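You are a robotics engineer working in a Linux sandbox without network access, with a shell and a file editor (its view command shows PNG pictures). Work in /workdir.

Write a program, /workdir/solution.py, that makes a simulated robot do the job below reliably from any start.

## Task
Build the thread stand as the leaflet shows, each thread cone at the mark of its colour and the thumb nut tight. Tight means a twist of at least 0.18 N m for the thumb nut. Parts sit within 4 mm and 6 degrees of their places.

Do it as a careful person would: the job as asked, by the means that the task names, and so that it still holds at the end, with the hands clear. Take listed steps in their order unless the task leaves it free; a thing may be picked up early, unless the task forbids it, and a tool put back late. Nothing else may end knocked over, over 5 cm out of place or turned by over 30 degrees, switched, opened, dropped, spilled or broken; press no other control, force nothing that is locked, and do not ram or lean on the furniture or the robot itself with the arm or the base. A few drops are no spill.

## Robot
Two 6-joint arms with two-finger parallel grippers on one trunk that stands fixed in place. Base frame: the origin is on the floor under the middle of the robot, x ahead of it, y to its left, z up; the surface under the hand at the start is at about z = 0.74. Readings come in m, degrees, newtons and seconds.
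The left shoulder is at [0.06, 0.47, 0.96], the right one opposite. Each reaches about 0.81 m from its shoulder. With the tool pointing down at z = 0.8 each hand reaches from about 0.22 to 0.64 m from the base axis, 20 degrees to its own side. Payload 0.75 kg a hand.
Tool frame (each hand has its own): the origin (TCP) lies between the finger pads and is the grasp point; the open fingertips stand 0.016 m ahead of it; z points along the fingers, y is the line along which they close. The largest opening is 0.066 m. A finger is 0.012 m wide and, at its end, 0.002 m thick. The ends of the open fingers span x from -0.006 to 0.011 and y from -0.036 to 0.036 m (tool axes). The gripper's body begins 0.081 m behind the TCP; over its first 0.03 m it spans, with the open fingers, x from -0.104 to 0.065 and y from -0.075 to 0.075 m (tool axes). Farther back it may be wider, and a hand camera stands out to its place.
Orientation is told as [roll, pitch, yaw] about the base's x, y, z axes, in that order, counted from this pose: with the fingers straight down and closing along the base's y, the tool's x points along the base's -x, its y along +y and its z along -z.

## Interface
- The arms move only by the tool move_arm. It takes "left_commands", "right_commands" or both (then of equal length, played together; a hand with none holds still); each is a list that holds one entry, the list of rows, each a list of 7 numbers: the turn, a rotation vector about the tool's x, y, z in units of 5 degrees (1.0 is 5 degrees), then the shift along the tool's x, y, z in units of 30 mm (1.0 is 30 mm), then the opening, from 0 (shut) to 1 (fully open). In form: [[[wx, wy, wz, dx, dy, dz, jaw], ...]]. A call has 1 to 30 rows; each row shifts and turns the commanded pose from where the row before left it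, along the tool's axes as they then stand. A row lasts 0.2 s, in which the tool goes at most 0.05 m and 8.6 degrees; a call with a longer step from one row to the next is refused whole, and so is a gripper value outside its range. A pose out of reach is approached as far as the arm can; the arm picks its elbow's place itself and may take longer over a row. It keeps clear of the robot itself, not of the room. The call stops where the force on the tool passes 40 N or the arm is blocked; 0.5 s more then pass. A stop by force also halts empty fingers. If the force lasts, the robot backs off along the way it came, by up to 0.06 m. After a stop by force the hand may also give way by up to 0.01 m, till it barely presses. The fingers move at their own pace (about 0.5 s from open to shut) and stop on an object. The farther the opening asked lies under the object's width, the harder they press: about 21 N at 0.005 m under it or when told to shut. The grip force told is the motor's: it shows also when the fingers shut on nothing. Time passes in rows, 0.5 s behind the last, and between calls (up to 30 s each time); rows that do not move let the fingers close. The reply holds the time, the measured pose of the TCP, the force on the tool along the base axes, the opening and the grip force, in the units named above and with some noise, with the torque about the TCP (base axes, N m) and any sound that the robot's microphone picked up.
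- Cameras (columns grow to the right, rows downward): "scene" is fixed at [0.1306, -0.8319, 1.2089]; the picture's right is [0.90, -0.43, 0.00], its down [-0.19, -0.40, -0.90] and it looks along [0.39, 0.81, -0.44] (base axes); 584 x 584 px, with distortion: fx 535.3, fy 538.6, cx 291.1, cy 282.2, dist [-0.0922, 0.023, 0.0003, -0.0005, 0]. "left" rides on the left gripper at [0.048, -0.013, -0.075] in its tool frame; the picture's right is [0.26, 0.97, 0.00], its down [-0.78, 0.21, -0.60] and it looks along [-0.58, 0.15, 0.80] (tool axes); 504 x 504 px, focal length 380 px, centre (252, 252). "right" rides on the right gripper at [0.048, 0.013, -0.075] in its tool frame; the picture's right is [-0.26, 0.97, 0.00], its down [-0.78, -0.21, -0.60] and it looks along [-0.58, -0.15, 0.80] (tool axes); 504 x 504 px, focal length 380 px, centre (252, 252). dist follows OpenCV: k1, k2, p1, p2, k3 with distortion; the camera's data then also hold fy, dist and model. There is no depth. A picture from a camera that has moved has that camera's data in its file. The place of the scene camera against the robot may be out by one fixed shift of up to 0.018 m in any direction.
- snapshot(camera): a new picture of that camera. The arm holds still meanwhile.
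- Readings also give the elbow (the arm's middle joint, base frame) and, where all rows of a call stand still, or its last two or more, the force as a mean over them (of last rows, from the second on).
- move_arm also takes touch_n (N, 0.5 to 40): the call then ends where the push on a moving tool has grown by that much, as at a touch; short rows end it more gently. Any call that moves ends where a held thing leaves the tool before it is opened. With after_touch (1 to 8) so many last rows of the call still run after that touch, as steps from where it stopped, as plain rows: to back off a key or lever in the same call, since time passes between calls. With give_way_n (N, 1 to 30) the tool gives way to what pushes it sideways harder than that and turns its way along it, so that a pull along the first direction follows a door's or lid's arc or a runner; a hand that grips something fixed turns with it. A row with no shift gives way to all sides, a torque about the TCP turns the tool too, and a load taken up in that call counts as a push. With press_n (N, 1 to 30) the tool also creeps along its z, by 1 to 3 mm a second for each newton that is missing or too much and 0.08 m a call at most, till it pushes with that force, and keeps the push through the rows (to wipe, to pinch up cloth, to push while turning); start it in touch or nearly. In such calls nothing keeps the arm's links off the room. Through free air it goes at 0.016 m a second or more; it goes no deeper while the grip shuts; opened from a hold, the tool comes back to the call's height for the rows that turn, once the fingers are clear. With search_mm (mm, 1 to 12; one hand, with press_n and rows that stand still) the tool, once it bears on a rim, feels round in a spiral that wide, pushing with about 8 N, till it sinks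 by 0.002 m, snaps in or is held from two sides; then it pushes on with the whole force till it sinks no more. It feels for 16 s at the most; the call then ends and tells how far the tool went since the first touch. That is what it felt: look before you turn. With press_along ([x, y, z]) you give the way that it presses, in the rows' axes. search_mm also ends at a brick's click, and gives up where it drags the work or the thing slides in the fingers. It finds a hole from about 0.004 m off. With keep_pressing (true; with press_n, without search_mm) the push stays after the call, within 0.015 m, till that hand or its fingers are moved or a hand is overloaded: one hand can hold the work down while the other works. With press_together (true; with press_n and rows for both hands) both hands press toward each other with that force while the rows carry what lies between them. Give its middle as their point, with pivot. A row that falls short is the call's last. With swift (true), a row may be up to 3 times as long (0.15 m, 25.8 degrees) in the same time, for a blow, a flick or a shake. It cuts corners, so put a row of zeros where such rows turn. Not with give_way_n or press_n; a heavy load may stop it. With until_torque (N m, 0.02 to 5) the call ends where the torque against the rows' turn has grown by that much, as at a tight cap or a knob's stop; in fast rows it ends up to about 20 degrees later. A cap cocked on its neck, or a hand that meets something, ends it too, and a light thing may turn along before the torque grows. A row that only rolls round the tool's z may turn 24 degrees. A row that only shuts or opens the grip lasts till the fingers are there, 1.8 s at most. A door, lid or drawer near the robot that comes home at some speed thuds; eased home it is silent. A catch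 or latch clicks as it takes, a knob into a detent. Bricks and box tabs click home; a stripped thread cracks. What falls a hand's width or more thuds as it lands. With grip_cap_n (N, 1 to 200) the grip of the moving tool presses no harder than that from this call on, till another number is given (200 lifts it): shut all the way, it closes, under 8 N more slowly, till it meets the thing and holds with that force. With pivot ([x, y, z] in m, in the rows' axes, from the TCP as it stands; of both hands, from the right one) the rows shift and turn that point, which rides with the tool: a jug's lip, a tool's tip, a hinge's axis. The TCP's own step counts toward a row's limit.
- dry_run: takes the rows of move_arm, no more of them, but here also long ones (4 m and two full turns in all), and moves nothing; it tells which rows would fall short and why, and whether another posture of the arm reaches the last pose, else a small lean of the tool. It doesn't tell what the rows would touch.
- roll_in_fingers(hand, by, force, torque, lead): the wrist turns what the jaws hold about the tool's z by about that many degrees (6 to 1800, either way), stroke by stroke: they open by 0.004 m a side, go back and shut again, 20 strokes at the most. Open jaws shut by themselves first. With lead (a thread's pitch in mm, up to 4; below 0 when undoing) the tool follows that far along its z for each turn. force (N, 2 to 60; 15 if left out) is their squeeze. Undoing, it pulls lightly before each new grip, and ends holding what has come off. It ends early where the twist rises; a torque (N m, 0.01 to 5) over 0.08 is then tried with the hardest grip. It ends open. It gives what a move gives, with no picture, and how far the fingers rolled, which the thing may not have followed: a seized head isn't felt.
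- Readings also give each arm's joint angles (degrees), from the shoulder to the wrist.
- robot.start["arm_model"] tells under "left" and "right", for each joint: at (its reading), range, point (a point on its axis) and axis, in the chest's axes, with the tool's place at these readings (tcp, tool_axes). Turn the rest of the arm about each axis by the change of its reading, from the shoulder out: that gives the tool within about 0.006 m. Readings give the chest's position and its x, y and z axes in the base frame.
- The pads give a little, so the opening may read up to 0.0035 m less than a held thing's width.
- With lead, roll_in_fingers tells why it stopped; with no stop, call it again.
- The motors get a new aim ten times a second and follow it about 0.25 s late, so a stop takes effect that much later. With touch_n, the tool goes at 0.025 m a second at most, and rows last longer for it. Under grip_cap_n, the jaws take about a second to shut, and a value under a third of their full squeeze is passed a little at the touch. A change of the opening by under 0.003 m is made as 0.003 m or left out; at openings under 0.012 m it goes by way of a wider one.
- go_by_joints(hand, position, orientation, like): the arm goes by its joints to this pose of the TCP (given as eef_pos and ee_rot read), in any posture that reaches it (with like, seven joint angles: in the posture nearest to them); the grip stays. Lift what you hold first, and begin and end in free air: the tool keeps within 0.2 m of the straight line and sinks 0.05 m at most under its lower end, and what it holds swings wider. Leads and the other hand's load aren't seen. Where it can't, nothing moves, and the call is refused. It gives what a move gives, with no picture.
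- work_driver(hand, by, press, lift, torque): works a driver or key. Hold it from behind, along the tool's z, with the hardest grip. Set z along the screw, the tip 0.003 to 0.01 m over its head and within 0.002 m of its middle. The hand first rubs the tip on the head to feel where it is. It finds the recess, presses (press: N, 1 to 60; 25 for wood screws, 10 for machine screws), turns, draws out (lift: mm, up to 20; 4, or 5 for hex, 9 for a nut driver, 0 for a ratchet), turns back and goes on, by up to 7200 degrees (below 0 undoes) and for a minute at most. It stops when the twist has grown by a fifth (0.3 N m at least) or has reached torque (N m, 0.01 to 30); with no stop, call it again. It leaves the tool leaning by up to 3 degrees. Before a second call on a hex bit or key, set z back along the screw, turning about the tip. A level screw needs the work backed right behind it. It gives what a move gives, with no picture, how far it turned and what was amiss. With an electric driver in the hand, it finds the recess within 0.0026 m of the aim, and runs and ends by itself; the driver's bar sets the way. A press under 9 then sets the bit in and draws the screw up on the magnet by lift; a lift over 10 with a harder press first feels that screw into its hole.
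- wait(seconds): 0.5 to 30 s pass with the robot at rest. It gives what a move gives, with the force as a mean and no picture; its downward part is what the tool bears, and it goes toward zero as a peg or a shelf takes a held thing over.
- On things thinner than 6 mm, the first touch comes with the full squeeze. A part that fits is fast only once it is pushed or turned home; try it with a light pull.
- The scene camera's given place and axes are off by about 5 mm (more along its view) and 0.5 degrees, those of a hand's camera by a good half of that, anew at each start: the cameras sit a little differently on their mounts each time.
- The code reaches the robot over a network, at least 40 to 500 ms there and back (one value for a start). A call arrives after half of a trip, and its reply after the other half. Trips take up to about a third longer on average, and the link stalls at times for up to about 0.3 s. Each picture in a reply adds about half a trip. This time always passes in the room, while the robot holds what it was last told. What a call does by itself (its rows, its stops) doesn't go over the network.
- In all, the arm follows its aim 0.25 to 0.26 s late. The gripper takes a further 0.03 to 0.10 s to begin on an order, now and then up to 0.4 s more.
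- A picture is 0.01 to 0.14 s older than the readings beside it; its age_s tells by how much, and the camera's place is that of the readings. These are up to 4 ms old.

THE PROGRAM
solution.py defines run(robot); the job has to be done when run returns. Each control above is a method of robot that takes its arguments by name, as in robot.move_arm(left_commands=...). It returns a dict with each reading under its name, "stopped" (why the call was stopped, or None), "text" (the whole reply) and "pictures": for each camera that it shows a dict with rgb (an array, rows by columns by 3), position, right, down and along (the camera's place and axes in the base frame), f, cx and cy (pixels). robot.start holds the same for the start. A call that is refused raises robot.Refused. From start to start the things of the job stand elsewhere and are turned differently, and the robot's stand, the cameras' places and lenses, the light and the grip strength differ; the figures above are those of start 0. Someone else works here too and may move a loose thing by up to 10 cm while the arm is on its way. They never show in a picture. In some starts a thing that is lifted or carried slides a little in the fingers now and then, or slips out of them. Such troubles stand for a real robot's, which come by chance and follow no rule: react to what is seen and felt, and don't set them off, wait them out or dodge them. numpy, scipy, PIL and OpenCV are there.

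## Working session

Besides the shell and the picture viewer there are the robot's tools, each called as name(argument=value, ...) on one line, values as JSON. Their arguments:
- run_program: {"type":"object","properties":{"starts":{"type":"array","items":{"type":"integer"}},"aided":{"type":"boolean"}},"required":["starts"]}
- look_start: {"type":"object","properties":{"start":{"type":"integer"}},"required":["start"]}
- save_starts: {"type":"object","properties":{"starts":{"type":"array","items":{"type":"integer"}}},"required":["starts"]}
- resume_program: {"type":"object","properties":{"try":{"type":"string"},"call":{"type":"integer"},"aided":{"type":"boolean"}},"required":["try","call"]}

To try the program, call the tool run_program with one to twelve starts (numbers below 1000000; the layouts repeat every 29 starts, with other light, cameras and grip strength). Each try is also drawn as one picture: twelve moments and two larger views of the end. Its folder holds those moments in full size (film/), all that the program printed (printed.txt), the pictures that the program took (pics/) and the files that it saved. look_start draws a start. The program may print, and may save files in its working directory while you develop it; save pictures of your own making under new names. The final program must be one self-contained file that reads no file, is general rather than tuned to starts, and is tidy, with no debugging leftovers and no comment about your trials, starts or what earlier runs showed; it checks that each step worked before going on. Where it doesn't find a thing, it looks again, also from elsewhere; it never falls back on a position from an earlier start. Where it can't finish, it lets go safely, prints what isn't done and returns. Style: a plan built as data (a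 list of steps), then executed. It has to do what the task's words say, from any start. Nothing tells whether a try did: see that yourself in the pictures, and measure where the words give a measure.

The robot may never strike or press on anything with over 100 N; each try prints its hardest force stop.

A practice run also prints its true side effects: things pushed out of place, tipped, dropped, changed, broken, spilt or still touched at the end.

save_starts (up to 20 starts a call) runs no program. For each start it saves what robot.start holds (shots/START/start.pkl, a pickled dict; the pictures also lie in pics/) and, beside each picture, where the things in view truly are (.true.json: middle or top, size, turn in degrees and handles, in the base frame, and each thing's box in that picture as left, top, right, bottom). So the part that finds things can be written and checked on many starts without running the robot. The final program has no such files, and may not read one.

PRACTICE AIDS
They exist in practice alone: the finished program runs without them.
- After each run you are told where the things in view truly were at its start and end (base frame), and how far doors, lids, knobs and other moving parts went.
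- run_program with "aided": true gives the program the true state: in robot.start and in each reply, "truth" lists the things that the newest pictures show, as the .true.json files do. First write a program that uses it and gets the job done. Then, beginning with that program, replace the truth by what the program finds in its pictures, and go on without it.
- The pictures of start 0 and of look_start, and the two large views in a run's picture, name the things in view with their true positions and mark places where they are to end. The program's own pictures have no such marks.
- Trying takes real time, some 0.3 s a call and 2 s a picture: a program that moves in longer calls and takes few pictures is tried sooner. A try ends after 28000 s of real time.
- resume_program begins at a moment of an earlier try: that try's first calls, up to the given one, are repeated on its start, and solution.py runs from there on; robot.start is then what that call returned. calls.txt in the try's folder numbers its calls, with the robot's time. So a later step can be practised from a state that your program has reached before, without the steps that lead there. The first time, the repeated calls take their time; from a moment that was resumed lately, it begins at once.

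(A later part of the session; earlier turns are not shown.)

```bash
cd /workdir && cat src/87_fit.py src/90_plan.py; cat full.py; cat mk.py; cat rec.py
```

```text
class Fitter(Hauler):
    """Fits parts to the stand."""

    HOPS = [(0, 0), (0, 0), (1.5, 0), (-1.5, 0), (0, 1.5), (0, -1.5), (2, 2), (-2, -2), (2, -2), (-2, 2)]
    PUSH, TIGHT, NUT_CAUGHT = 7.0, 0.18, 7 * MM

    def measure(self, arm):
        """Measures the held part and the stand in one picture."""
        view = arm.look()
        self.watch.fit_held(view, arm)
        if self.watch.fit(view, self.base, 4 * MM) is False and not self.watch.fit(view, self.base, 20 * MM):
            self.base.lost = True
            raise Trouble('the base is not at its place')

    def end_pose(self, arm, seat, there=True):
        """The pose that the held part is to end in."""
        pose = self.base.pose @ seat.pose
        if seat.mate:
            mate = self.world.one(seat.mate)
            lean = carry(mate.pose, UP * (seat.entry - mate.seat.z) * MM)
            pose = frame([*lean[:2], pose[2, 3]], rot_z(yaw_of(mate.pose)))
        return self.planner.release_pose(arm, pose, seat.depth + 0.01, there=there) @ arm.in_hand

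    def waiting_pose(self, arm, seat):
        """The tool's pose over a seat. A pin waits to one side, where its tip shows against the plain base."""
        tool = raised(self.end_pose(arm, seat, there=False), seat.depth + 0.015) @ inv(arm.in_hand)
        if arm.held.kind.name == 'pin':
            eye, tip = (tool @ camera_mount(arm.hand))[:3, 3], (tool @ arm.in_hand)[:3, 3]
            behind = eye + (tip - eye) * (eye[2] - TABLE - 0.012) / (eye[2] - tip[2])
            plain = carry(self.base.pose, np.array([[seat.x + 5, seat.y + y, 12] for y in (-32, 32)]) * MM)
            for shift in sorted(plain - behind, key=norm):
                q = reachable(arm.hand, frame(shift) @ tool)
                if q is not None and self.world.room(arm.hand, [q], arm.balls())[0] > 2 * MM:
                    return frame(shift) @ tool
        return tool

    def height_over(self, arm, pose):
        return arm.part[2, 3] - pose[2, 3]

    def wiggle(self, arm, pose):
        """Pushes the held part down while its foot circles and it twists a little."""
        here = raised(pose, self.height_over(arm, pose) - MM)
        twist = (3 if arm.held.kind.turns else 10) * DEG
        poses = [nudged(here, np.r_[r * np.cos(a), r * np.sin(a), 0, 0, 0, r / (1.5 * MM) * twist * np.sin(1.5 * a)])
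                 for a, r in zip(np.arange(16) * np.pi / 3, np.r_[0, 0, [1.5 * MM] * 12, 0, 0])]
        arm.push(poses, self.PUSH * np.r_[0.4, 0.7, [1] * 13, 0.5])

    def sink(self, arm, pose, start, end):
        """Lowers the held part from one height over its end pose to another, unless it is blocked."""
        entered = max(start - 0.009, end)
        for height in np.linspace(entered, end, int(np.ceil((entered - end) / 0.016)) + 1):
            arm.line(raised(pose, height - 2.5 * MM) @ inv(arm.in_hand), 3 * MM, free=False)
            for _ in range(2):
                if self.height_over(arm, pose) > height + 3 * MM:
                    self.wiggle(arm, pose)
            if self.height_over(arm, pose) > height + 3 * MM:
                break

    def try_entry(self, arm, seat, pose, end):
        """Lowers the held part onto its mate; tells whether it is then seen to be nearly down."""
        arm.settle(raised(pose, seat.depth + 4 * MM) @ inv(arm.in_hand), arm.in_hand[:3, 3], tries=7)
        self.sink(arm, pose, seat.depth + 4 * MM, end)
        for again in (True, False):
            felt = self.height_over(arm, pose)
            self.watch.fit_held(arm.look(), arm)
            height = self.height_over(arm, pose)
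            if norm(gap(pose, arm.part)[:2]) > 7 * MM or arm.part[2, 2] < np.cos(9 * DEG):
                return False
            if height < end + 4 * MM:
                return True
            if again and felt + 2 * MM < height < seat.depth - 3 * MM:
                self.sink(arm, pose, height, end)
            else:
                return False

    def insert(self, arm, seat, end=0.0):
        """Brings the held part into or onto its mate, down to `end` above its seat."""
        clear = seat.depth + 0.015
        for hop in self.HOPS[:None if arm.held.kind.racked else 4]:
            self.world.go(arm, self.waiting_pose(arm, seat))
            self.measure(arm)
            pose = nudged(self.end_pose(arm, seat), np.r_[np.array(hop) * MM, 0, 0, 0, 0])
            if norm(gap(pose, arm.part)[:2]) > 5 * MM:
                arm.line(raised(pose, clear - 3 * MM) @ inv(arm.in_hand), 8 * MM)
            arm.held.seat = seat
            try:
                if self.try_entry(arm, seat, pose, end):
                    return pose
            except Trouble:
                if not arm.empty:
                    arm.line(raised(arm.pose, max(0, clear - self.height_over(arm, pose))), 4 * MM, free=False)
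                raise
            arm.line(raised(arm.pose, clear - self.height_over(arm, pose)), 4 * MM, free=False)
        kind = arm.held.kind
        if not kind.racked:
            self.set_down(arm)
        raise Trouble(f'the {kind.name} does not go in')

    def mount(self, name, boss=0):
        if name == 'cone':
            name = self.world.marks[boss] + ' cone'
        seat, things = seat_for(name, boss), self.world.all(name)
        things = [thing for thing in things if thing.seat == seat] or [thing for thing in things if not thing.seat]
        if things[0].fitted:
            return
        arm = self.fetch(things, seat)
        thing, pose = arm.held, self.insert(arm, seat)
        arm.push([pose] * 9, self.PUSH * np.array([0.2, 0.4, 0.6, 0.8, 1, 1, 0.6, 0.3, 0]))
        self.let_go(arm, lift_at(thing.kind, seat))
        self.check_seat(thing, [arm.look()])
        if not thing.fitted:
            raise Trouble(f'the {name} does not sit at its place')

    def start_nut(self, nut, seat):
        """Sets the nut on the end of its stud, and keeps the hand there."""
        arm = self.fetch([nut], seat)
        pose = self.insert(arm, seat, self.NUT_CAUGHT)
        self.wiggle(arm, pose)
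        nut.pose, nut.held, nut.host, arm.held = raised(pose, self.height_over(arm, pose)), False, self.base, None
        return arm

    @staticmethod
    def tool_on_nut(nut, azimuth):
        return tool_pose(carry(nut.pose, UP * (nut.kind.grip * MM + PAD[2] + MM)), azimuth, 0)

    def return_to_nut(self, nut):
        arm = self.arms['right']
        tool = self.tool_on_nut(nut, bearing(arm.hand, nut.place))
        self.ready(arm)
        self.world.go(arm, raised(tool, 0.025))
        arm.settle(raised(tool, 0.02), PAD * UP, 2 * MM, 3 * MM, 1.5 * DEG)
        arm.line(raised(tool, 3 * MM), 4 * MM)
        return arm

    @staticmethod
    def leave_nut(arm, nut):
        arm.grip(opening_for(nut.kind))
        arm.line(raised(arm.pose, 0.025), 5 * MM, free=False)
        arm.grip(FULL_OPENING)

    def regrip_nut(self, arm, nut):
        """Opens, swings the wrist back, measures the nut and grips it again."""
        arm.grip(opening_for(nut.kind))
        arm.roll(-150 * DEG - arm.aim[5])
        if not self.watch.fit_alone(arm.look(), nut, spread(1.5, 2, 0.5, 0.1)):
            nut.lost, nut.host = True, None
            raise Trouble('the thumb nut is not on its stud')
        tool = self.tool_on_nut(nut, yaw_of(arm.pose))
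        arm.settle(tool, PAD * UP, 1.0 * MM, 1.0 * MM, 1.2 * DEG, 5)
        if norm(gap(arm.pose, tool)[:3]) > 4 * MM:
            raise Trouble('the fingers do not come to rest around the thumb nut')
        arm.in_hand = inv(arm.pose) @ nut.pose
        arm.grip(0)
        if not arm.grips(nut.kind):
            raise Trouble('the fingers missed the thumb nut')

    @staticmethod
    def on_nut(arm, nut):
        return arm.grips(nut.kind) and norm(gap(arm.part, nut.pose)[:2]) < 7 * MM

    def tighten(self, arm, nut, running):
        """Turns on in small steps until the twist is ample or the fingers roll off; gives each step's twist."""
        twists = []
        arm.follow([arm.q], free=False)
        while len(twists) < 12 and np.sum(np.array(twists) > 1.6 * self.TIGHT) < 2 and self.on_nut(arm, nut):
            twists.append((arm.roll(7 * DEG) or 0) - running)
        arm.roll(arm.motors[5] - arm.aim[5])
        return twists

    def screw_on(self, name):
        """Runs the nut down stroke by stroke, and tightens it. A twist counts once it was felt twice."""
        seat, nut = seat_for(name), self.world.one(name)
        arm = self.return_to_nut(nut) if nut.host else self.start_nut(nut, seat)
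        running, twists = [], [0.0, 0.0]
        try:
            for _ in range(24):
                self.regrip_nut(arm, nut)
                height = nut.place[2] - (self.base.pose @ seat.pose)[2, 3]
                if height > self.NUT_CAUGHT - 1.5 * MM:
                    arm.push([arm.part] * 2, [2, 4])
                torque = arm.roll(230 * DEG, until_torque=0.2)
                nut.pose = raised(nut.pose, -0.6 * MM)
                if torque is not None and height > 2 * MM:
                    running.append(torque)
                if height < (4.5 * MM if torque is None else 0.5 * MM):
                    twists = sorted(twists + self.tighten(arm, nut, np.median(running or [0.12])))
                    if twists[-2] > 1.2 * self.TIGHT:
                        break
                if not self.on_nut(arm, nut):
                    self.leave_nut(arm, nut)
                    arm = self.return_to_nut(nut)
        finally:
            self.leave_nut(arm, nut)
        self.check_seat(nut, [arm.look()])
        if twists[-2] < self.TIGHT or not nut.fitted:
            raise Trouble('the thumb nut is not tight')
        print(f'The thumb nut took a twist of about {twists[-2]:.2f} N m.')


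# ------------------------------------------------------------------ the job

class Worker(Fitter):
    def look_around(self):
        for arm in self.arms.values():
            arm.go_by_joints(arm.home)
        for arm in self.arms.values():
            self.watch.calibrate(arm, 6)
        self.watch.survey()

    def lay_out(self, name):
        """Passes a part to the right hand while the table between the arms is still free."""
        thing = self.world.one(name)
        self.empty_hands()
        for _ in range(4):
            if thing.place[1] < -0.15 or norm((thing.place - shoulder('right'))[:2]) < 0.64:
                return
            self.set_aside([thing])
        raise Trouble(f'the {name} cannot be passed to the right hand')

    def give_up(self):
        """Puts down what is held and draws the hands back, as far as that goes."""
        for arm, _ in product(self.arms.values(), range(3)):
            with suppress(Trouble, self.robot.Refused):
                self.check_grip(arm)
                if arm.held:
                    self.set_down(arm)
                self.world.go_home(arm)


Step = namedtuple('Step', 'words action arguments')

PLAN = [
    Step('find the parts', Worker.look_around, ()),
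    *[Step(f'lay out the {name}', Worker.lay_out, (name,)) for name in ('guide arm', 'thumb nut')],
    Step('slide the base within reach', Worker.bring_base, ()),
    *[Step(f'pin {boss + 1}', Worker.mount, ('pin', boss)) for boss in (0, 1, 2, 3)],
    *[Step(f'plate {boss + 1}', Worker.mount, ('plate', boss)) for boss in (0, 1, 2, 3)],
    *[Step(f'holder {boss + 1}', Worker.mount, ('holder', boss)) for boss in (3, 2, 1, 0)],
    *[Step(f'cone {boss + 1}', Worker.mount, ('cone', boss)) for boss in (3, 2, 1, 0)],
    Step('lower mast', Worker.mount, ('lower mast',)),
    Step('upper mast', Worker.mount, ('upper mast',)),
    Step('guide arm', Worker.mount, ('guide arm',)),
    Step('thumb nut', Worker.screw_on, ('thumb nut',)),
    Step('hands clear', Worker.stand_clear, ()),
]
TRIES = 6


def carry_out(worker, step):
    """Tries a step until it has worked; tells whether it has."""
    for _ in range(TRIES):
        try:
            worker.recover()
            step.action(worker, *step.arguments)
            return True
        except (Trouble, worker.robot.Refused) as trouble:
            print(f'{step.words}: {trouble}')
    return False


def run(robot):
    worker = Worker(robot)
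    for done, step in enumerate(PLAN):
        if not carry_out(worker, step):
            worker.give_up()
            print('Not done: ' + ', '.join(step.words for step in PLAN[done:]) + '.')
            return
    print('The thread stand is built.')
def run(robot):
    k,done=begin(robot)
    try:
        for i,step in list(enumerate(PLAN))[done or 0:STOP]:
            log('STEP',i,step.words); TAG[0]=STEP[0]=step.words
            if not carry_out(k,step): log('FAILED',step.words); save_state('failed',i); break
            save_state('s%d'%(i+1),i+1)
        else: log('ALL DONE', 'grip %.1f'%GRIP[0])
    except Exception: log(traceback.format_exc()); save_state('failed',i)
    dump()
GRIP=[0]
def t_grip(s,r,p,w):
    if p is not True and w==0: GRIP[0]=s.reply[s.hand+'_grasp_force']
trace(Arm,'grip',t_grip)
def t_cap(s,r,p):
    if p is True and time.time()-T0>CAP: raise RuntimeError('dev time cap')
trace(Arm,'look',t_cap)
STOP=99; CAP=3200
TRIES=5
# python mk.py script.py [run state]...  -> solution.py
import sys,glob,base64,zlib,pickle
src=''.join(open(f).read() for f in sorted(glob.glob('/workdir/src/*.py')))
st=[]
for r,n in zip(sys.argv[2::2],sys.argv[3::2]):
    f=glob.glob(f'/workdir/runs/{r}*/state_{n}.pkl')[0]; b=open(f,'rb').read(); st.append(base64.b64encode(zlib.compress(b)).decode()); print(f,'call',pickle.loads(b)['call'])
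open('/workdir/solution.py','w').write(src+'\nSTATE=%r\n'%st+open('/workdir/rec.py').read()+open(sys.argv[1]).read())
compile(open('/workdir/solution.py').read(),'s','exec')

import pickle,time,traceback,base64,zlib
np.set_printoptions(precision=1,suppress=True,linewidth=200)
import resource; VF=open('views.pkl','wb'); VIEWS=[]; TAG=['']; LOGF=open('dev.txt','w'); NC=[0]; T0=time.time()
def log(*a): print('[%d]'%NC[0],*a,file=LOGF,flush=True)
U6=np.array([MM]*3+[DEG]*3)
_look=Arm.look
def _rec(self):
    v=_look(self); w=WK[0].world
    pickle.dump(dict(tag=TAG[0],hand=self.hand,f=v.focal,pose=v.pose,doubt=v.doubt,width=self.width,mount=self.calibration.mount(self.hand),tool=self.pose,motors=self.motors,
      held=self.held and self.held.kind.name,in_hand=self.in_hand,things=things_of(w),call=NC[0],table=w.table),VF); VF.flush(); v.n=len(VIEWS); VIEWS.append(0); return v
Arm.look=_rec
WK=[None]
def things_of(w): return [(t.kind.name,t.pose,w.things.index(t.host) if t.host else -1,t.held,t.seat and tuple(t.seat),t.lost,t.fitted) for t in w.things]
def dump(**k): pickle.dump(dict(cal=WK[0].calibration.__dict__,**k),open('end.pkl','wb'))
class Counting:
    def __init__(s,r): s.r=r; s.start=r.start; s.Refused=r.Refused; s.last=r.start
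    def __getattr__(s,n):
        def f(**k):
            NC[0]+=1; o=getattr(s.r,n)(**k)
            if 'left_eef_pos' in o: s.last=o
            if o.get('truth'): check_truth(o['truth'])
            if o.get('stopped'): log('STOPPED',n,o['stopped'],*[a.calibration.tool(h,joints_for(h,read_pose(o,h)))[:3,3]/MM for h,a in WK[0].arms.items() if h+'_commands' in k])
            if 'out of reach' in o.get('text',''): log('CLIPPED',[l for l in o['text'].split('\n') if 'reach' in l])
            for l in o.get('text','').split('\n'):
                if 'sound' in l.lower() or 'heard' in l.lower(): log('SOUND',l[:200])
            return o
        return f
def save_state(name,extra=None):
    k=WK[0]; w=k.world
    S=dict(cal=k.calibration.__dict__,things=things_of(w),table=w.table,known=w.known,marks=w.marks,call=NC[0],extra=extra,
      arms={h:(a.aim,a.bias,a.jaw,w.things.index(a.held) if a.held else -1,a.in_hand,a.motors,a.width) for h,a in k.arms.items()})
    pickle.dump(S,open('state_%s.pkl'%name,'wb')); log('state',name,'t=%.0f real=%.0f cpu=%.0f mb=%.0f'%(k.robot.last['t'],time.time()-T0,time.process_time(),resource.getrusage(resource.RUSAGE_SELF).ru_maxrss/1e3))
def load_state(k,S):
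    w=k.world; k.calibration.__dict__.update(S['cal']); w.table,w.known=S['table'],S['known']; NC[0]=S['call']
    w.things[:]=[Thing(KINDS[r[0]],r[1],None,r[4] and Seat(*r[4]) if len(r)>4 else None,r[3],len(r)>4 and r[5],r[6] if len(r)>6 else bool(r[4])) for r in S['things']]; w.marks=S.get('marks',COLOURS)
    for t,r in zip(w.things,S['things']):
        t.host=w.things[r[2]] if r[2]>=0 else None
        if len(r)==4 and t.host is w.things[0]: t.seat=seat_for(t.kind.name,int(np.argmin([abs(b[1]*MM-carry(inv(w.things[0].pose),t.place)[1]) for b in BOSSES])))
    for h,a in k.arms.items():
        a.aim,a.bias,a.jaw,i,a.in_hand,a.motors,a.width=S['arms'][h]; a.held=w.things[i] if i>=0 else None
    return S['extra']
def trace(cls,name,f):
    old=getattr(cls,name)
    def new(self,*a,**k):
        pre=f(self,None,True,*a,**k)
        try: r=old(self,*a,**k)
        except Trouble as e: log('  trouble in',name,':',e); raise
        f(self,r,(pre,),*a,**k); return r
    setattr(cls,name,new)
FITS=[]
_fi=Fit.__init__
def _fit(self,*a,**k): _fi(self,*a,**k); FITS[:]=[self]
Fit.__init__=_fit
def t_fit(s,r,p,view,thing,*a):
    if p is True: return thing.pose
    log('  fit',thing.kind.name,'v%d'%view.n,r,'sup %.2f n %d'%(FITS[0].support,FITS[0].count),gap(p[0],FITS[0].pose)/U6)
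def t_loose(s,r,p,*a):
    if p is not True: FITS[:]=[r]
trace(Watch,'fit_loose',t_loose)
def t_held(s,r,p,view,arm):
    if p is True: return arm.in_hand
    P=carry(inv(p[0]),PAD); d=(carry(FITS[0].pose,P)-PAD)/MM; a=gap(p[0],FITS[0].pose)[3:]/DEG
    log('  held v%d'%view.n,r,'sup %.2f n %d'%(FITS[0].support,FITS[0].count),d,a,'SLID '+arm.held.kind.name if r and (norm(d)>4 or norm(a)>4) else '')
def t_pick(s,r,p,thing,way,tool):
    if p is True: TAG[0]='pick '+thing.kind.name; log('pick',thing.kind.name,way[0],'tilt %d side %d'%(round(way[1]/DEG),way[2]/DEG),thing.place/MM,'q',joints_for(way[0],tool)/DEG)
    else: log('  width %.1f'%(r.width/MM),'in hand',r.in_hand[:3,3]/MM)
def t_settle(s,r,p,goal,*a,**k):
    if p is True: return NC[0]
    log('  settle',NC[0]-p[0],'calls miss %.1f'%(r/MM),gap(s.pose,goal)/U6)
def t_line(s,r,p,goal,*a,**k):
    if p is not True: log('  line short',gap(s.pose,goal)/U6,'F',np.array(s.reply[s.hand+'_force']))
def t_alone(s,r,p,view,thing,*a):
    if p is True: return thing.pose
    log('  alone',thing.kind.name,'v%d'%view.n,r,'sup %.2f n %d'%(FITS[0].support,FITS[0].count),gap(p[0],FITS[0].pose)/U6)
def t_wig(s,r,p,arm,pose):
    if p is True: return s.height_over(arm,pose)
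    log('  wiggle %.1f -> %.1f'%(p[0]/MM,s.height_over(arm,pose)/MM))
def t_ins(s,r,p,arm,*a):
    if p is not True: log('  inserted at %.1f'%(s.height_over(arm,r)/MM))
def t_entry(s,r,p,arm,seat,pose,end):
    if p is not True and not r: log('  NO ENTRY',arm.held.kind.name,gap(pose,arm.part)/U6)
trace(Fitter,'try_entry',t_entry)
def t_push(s,r,p,poses,force):
    if p is not True and np.ndim(force)==0: log('  sink short',gap(s.part,poses[-1])/U6)
trace(Arm,'push',t_push)
def t_like(s,r,p,views,thing,area):
    if p is not True and r[0]<.72 and r[0]>.4: log('  likeliest',thing.kind.name,'%.2f'%r[0],r[1][:3,3]/MM)
trace(Watch,'likeliest',t_like)
def t_roll(s,r,p,a,**k):
    if p is not True and a>0: log('  roll %d'%(a/DEG),r and round(r,2))
def t_put(s,r,p,arm,pose):
    if p is True: log('  put down at',pose[:3,3]/MM)
def t_search(s,r,p,thing):
    if p is True: TAG[0]='search '+thing.kind.name; log('search',thing.kind.name,thing.place/MM)
    else: log('  found at',thing.place/MM,thing.pose[:3,2])
for c,n,f in ((Watch,'fit',t_fit),(Watch,'fit_held',t_held),(Watch,'fit_alone',t_alone),(Watch,'search',t_search),(Handler,'pick',t_pick),(Handler,'put_down',t_put),(Arm,'settle',t_settle),(Arm,'line',t_line),(Arm,'roll',t_roll),(Fitter,'wiggle',t_wig),(Fitter,'insert',t_ins)): trace(c,n,f)
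_print=print
def print(*a,**k):
    if k: _print(*a,**k)
    else: log('PRINT',*a)
def begin(robot):
    k=WK[0]=Worker(Counting(robot))
    SS=[pickle.loads(zlib.decompress(base64.b64decode(x))) for x in STATE]
    return k,(load_state(k,min(SS,key=lambda S:sum(norm(S['arms'][h][5]-a.motors) for h,a in k.arms.items()))) if SS else None)
def t_both(s,r,p,aims):
    if p is not True: log('  both',*[np.r_[a.pose[:3,3]/MM,a.width/MM,a.reply[h+'_force']] for h,a in s.arms.items()])
trace(Hauler,'move_both',t_both)
def t_follow(s,r,p,path,*a,**k):
    if p is True: return s.q
    if len(path)==1 and DEEP: log('     step asked',(path[0]-p[0])/DEG*10,'got',(s.q-p[0])/DEG*10,'bias',s.bias/DEG*10)
DEEP=False
trace(Arm,'follow',t_follow)

def t_clear(s,r,p,*a):
    if p is True: return NC[0]
    if NC[0]>p[0]: save_state('cleared')
trace(Hauler,'clear_way',t_clear)

NAMES={'thread stand base':'base','spool pin':'pin','spool plate':'plate','cone holder':'holder','thread guide':'guide arm','pin block':'rack'}
SAID={}; STEP=['']
def check_truth(truth):
    k=WK[0]; w=k.world
    if not w.known: return
    for t in truth:
        n=NAMES.get(t['name'],t['name'].replace('thread ',''))
        if n=='leaflet' or not w.all(n): continue
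        c=np.array(t['centre']); D=KINDS[n].shape.data[:,:3]; mid=(D.min(0)+D.max(0))/2
        if n=='pin': mid=UP*.05
        if 'cone' in n or n=='base': mid=UP*D[:,2].max()/2
        if n=='base' and 'slide' in STEP[0]: continue
        P={x:x.pose for x in w.all(n)}
        for a in k.arms.values():
            if a.held in P: P[a.held]=a.calibration.tool(a.hand,joints_for(a.hand,read_pose(k.robot.last,a.hand)))@a.in_hand
        x=min(P,key=lambda x:norm(carry(P[x],mid)-c)); d=c-carry(P[x],mid)
        if n=='rack': d[2]=0
        if (norm(d)>(.012 if x.held else .013) or (t['tilt']>8 and not x.held)) and norm(SAID.get(x,np.zeros(3))-d)>.008:
            SAID[x]=d; log('TRUTH',n,'held' if x.held else '',c/MM,'off',d/MM,'tilt',t['tilt'],'yaw',t['yaw'])
```

```bash
cd /workdir && cat mock.py | head -150; cat ev.sh; cat fn.sh; ls runs | tail -70 | tr '\n' ' '
```

```text
"""kinematic mock of the plan, with noise and chaos"""
from dev import *
import dev,t21,traceback
from t21 import worker
EV=[]; VERB=[False]; RNG=[np.random.default_rng(0)]; NOISE=[0]; CHAOS=[0]
def ev(*a):
    EV.append(' '.join(map(str,a)))
    if VERB[0]: print('   ',EV[-1],flush=True)
def rn(*s): return RNG[0].normal(size=len(s))*np.array(s)*NOISE[0]
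def follow(s,path,free=True,wrench=None):
    k=K[0]; s.motors=s.to_motors(path[-1]); s.aim=s.motors
    if not in_range(path[-1],1*DEG) or norm(wrist_of(s.hand,forward(s.hand,path[-1])[0]))>.604: ev('RANGE',path[-1]/DEG)
    if CHAOS[0] and len(path)>2 and RNG[0].random()<CHAOS[0]:
        s.motors=s.aim=s.to_motors(path[len(path)//2]); ev('chaos stop'); raise Trouble('chaos')
def grip(s,width):
    s.jaw=float(np.clip(width/FULL_OPENING,0,1)); s.width=width
    if width and s.held: ev('PRINT jaws opened on',s.held.kind.name)
    if width==0:
        p=carry(s.pose,PAD); w=K[0].world
        t=min((t for t in w.things if t.kind.width),key=lambda t:norm(carry(t.pose,UP*t.kind.grip*MM)-p)) if not s.held else s.held
        s.width=(t.kind.width-1.2)*MM if s.held or norm(carry(t.pose,UP*t.kind.grip*MM)-p)<.035 and not 'boss' in TAG else .0225
TAG=[]
_tb=Hauler.take_boss
def tb(s,*a):
    TAG.append('boss')
    try: return _tb(s,*a)
    finally: TAG.clear()
Hauler.take_boss=tb
def settle(s,goal,*a,**k): s.follow([s.eased(goal)]); return 0
Arm.follow,Arm.grip,Arm.settle,Arm.look,Arm.renew=follow,grip,settle,lambda s:None,lambda s:None
_ready=Handler.ready
def ready(s,arm):
    if arm.held: ev('PRINT ready while holding')
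    _ready(s,arm)
Handler.ready=ready
def fit(s,view,thing,*a):
    if thing.upright: s.world.shift(thing,nudged(levelled(thing.pose),np.r_[rn(1.5,1.5,0)*MM,rn(0,0,.5)*DEG]*(.3 if thing.kind.name=='base' else 1)))
    return True
Watch.fit=fit; Watch.fit_alone=lambda *a:True
def fit_held(s,v,arm):
    if not hasattr(arm.held,'n') or arm.held.n!=len([e for e in EV if e[:4]=='pick']):
        arm.held.n=len([e for e in EV if e[:4]=='pick'])
        arm.in_hand=frame(PAD,rot_y(rn(3)[0]*DEG))@frame(-PAD)@arm.in_hand@frame(UP*-abs(rn(3)[0])*MM)
    arm.held.pose=arm.part; return True
Watch.fit_held=fit_held; Watch.calibrate=lambda *a:None
def search(s,t): t.lost=False; ev('search',t.kind.name)
Watch.search=search
def drag(s,way):
    end=way[-1] if RNG[0].random()>.25*NOISE[0] else way[len(way)//2]
    for h,a in s.arms.items(): a.follow([joints_for(h,end@inv(way[0])@a.pose)])
    s.world.shift(s.base,nudged(end,np.r_[rn(4,4,0)*MM,rn(0,0,2.5)*DEG])); ev('drag',(s.base.place/MM).round())
Hauler.drag=drag
def sink(s,arm,pose,start,end): arm.line(raised(pose,end)@inv(arm.in_hand))
Fitter.sink=sink
def screw(s,name):
    nut=s.world.one(name)
    if not nut.host:
        arm=s.start_nut(nut,seat_for(name)); arm.line(raised(arm.pose,.025))
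    s.return_to_nut(nut)
for i,st in enumerate(PLAN):
    if st.words=='thumb nut': PLAN[i]=st._replace(action=screw)
_pick=Handler.pick
def pick(s,thing,way,tool):
    ev('pick',thing.kind.name,way[0][0],round(way[1]/DEG),(thing.place[:2]/MM).round()); return _pick(s,thing,way,tool)
Handler.pick=pick
_put=Handler.put_down
def put(s,arm,pose): ev('put',(pose[:2,3]/MM).round()); return _put(s,arm,pose)
Handler.put_down=put
K=[None]
class Ref(Exception): pass
t21.R.Refused=Ref
dev.print=lambda *a,**k: ev('PRINT',*a) if not k else __builtins__.print(*a,**k) if hasattr(__builtins__,'print') else __builtins__['print'](*a,**k)
def play(k,first=1,label='',last=99):
    K[0]=k; EV.clear(); t0=time.time(); ok=True; dev.TRIES=6 if CHAOS[0] else 3
    for a in k.arms.values(): a.motors=a.aim=a.home.copy() if not a.held else a.motors
    for st in PLAN[first:last]:
        try: ok=carry_out(k,st)
        except Exception: ev('PRINT',traceback.format_exc()); ok=False
        if not ok: break
    picks=[e.split() for e in EV if e.startswith('pick')]
    steep=[e[5:] for e in EV if e.startswith('pick') and int(e.split('[')[0].split()[-1])>35]
    print(label,'OK' if ok else 'FAILED '+st.words,'%.0fs'%(time.time()-t0),'picks',len(picks),'steep',steep,sorted(set(e for e in EV if e[:5] in('PRINT','RANGE') and not e.endswith('chaos'))),flush=True)
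    return ok
def shuffle(k,rng):
    w=k.world; w.things[0].pose=nudged(w.things[0].pose,np.r_[rng.uniform(-.01,.01,2),0,0,0,rng.uniform(-4,4)*DEG])
    for t in w.things:
        if t.loose:
            for _ in range(300):
                p=frame(t.place+np.r_[rng.uniform(-.12,.12,2),0],rot_z(yaw_of(t.pose)+rng.uniform(-.5,.5)))
                b=carry_balls(p,t.kind.shape.balls(0))
                if w.on_table(b,.01).all() and clearance(b,w.solids_of([o for o in w.things if o is not t])).min()>.015 and min(norm((p[:3,3]-shoulder(h))[:2]) for h in SIDE)<.66: t.pose=p; break
if __name__=='__main__':
    np.set_printoptions(precision=1); seed0=0
    for a in sys.argv[1:]:
        if a=='-v': VERB[0]=True; continue
        if a[:2]=='-n': NOISE[0]=1; seed0=int(a[2:] or 0); continue
        if a=='-c': CHAOS[0]=.02; continue
        run,_,seed=a.partition(':'); k=worker(run,'s1'); RNG[0]=np.random.default_rng(seed0)
        if seed: shuffle(k,np.random.default_rng(int(seed)))
        play(k,1,a)
#!/bin/bash
# ev.sh run : the notable events of each start
for d in $(ls -dv runs/$1*); do echo "== $d $(grep ' state ' $d/dev.txt | tail -1)"; awk '/ STEP /{st=$0; sub(/^\[[0-9]+\] STEP [0-9]+ /,"",st)} /PRINT|SLID|NO ENTRY|TRUTH|STOPPED|CLIPPED|SOUND|FAILED|DONE|Error|search|found at/{ if ($0 !~ /torque grew|trouble in|TRUTH base/) print $0}' $d/dev.txt | sed 's/  */ /g; s/\[ /[/g; s/move_arm stopped in //; s/; the commanded.*//' | cut -c1-${2:-130} | head -${3:-14}; done
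seg () 
{ 
    awk -v a=$2 -v b=$3 '{n=substr($1,2)+0} n>=a&&n<=b' runs/$1/dev.txt | sed 's/ sd \[.*//; s/  */ /g; s/\[ /[/g; s/move_arm stopped in //; s/; the commanded.*//' | grep -v "${4:-xxxx}" | cut -c1-${5:-125}
}
008_start0 008_start17 008_start9 009_start9 010_start0 010_start8 010_start9 011_start0 012_start0 013_start0 013_start13 013_start20 013_start27 014_start0 014_start20 015_start0 016_start0 017_start0 018_start0 019_start0 020_start0 021_start0 022_start0 023_start0 024_start0 025_start0 026_start10 026_start2 026_start5 027_start1 027_start10 027_start11 027_start3 027_start4 027_start5 027_start6 027_start7 028_start3 029_start12 029_start14 029_start15 029_start16 029_start18 029_start19 029_start21 029_start22 029_start23 029_start24 030_start22 031_start12 031_start13 031_start14 031_start15 031_start16 031_start17 031_start20 031_start21 031_start23 031_start25 032_start13 033_start0 033_start13 033_start17 033_start20 033_start21 033_start23 033_start25 033_start26 033_start8 033_start9 
```

```bash
cd /workdir && export OMP_NUM_THREADS=1 && (timeout 500 python mock.py -n1 033_start0 033_start13 033_start17 029_start18 027_start1 > m1.txt 2>&1 &) ; timeout 500 python mock.py -n2 033_start20 033_start9 027_start4 027_start7 031_start14 > m2.txt 2>&1; sleep 20; cat m1.txt m2.txt | cut -c1-400
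```

```text
033_start0 OK 34s picks 23 steep [] []
033_start13 OK 52s picks 31 steep [] []
033_start17 OK 32s picks 22 steep [] []
029_start18 OK 38s picks 24 steep [] []
027_start1 OK 37s picks 25 steep [] []
033_start20 OK 50s picks 32 steep ['pin r 42 [ 683. -227.]'] []
033_start9 OK 41s picks 25 steep [] ['PRINT holder 4: the holder cannot be brought to its place as it is held']
027_start4 OK 35s picks 22 steep [] []
027_start7 OK 39s picks 24 steep [] []
031_start14 OK 41s picks 24 steep ['holder l 42 [745. 365.]'] []
```

```bash
cd /workdir
rm -rf src_034; cp -r src src_034; python mk.py full.py
```

```text
(no output)
```

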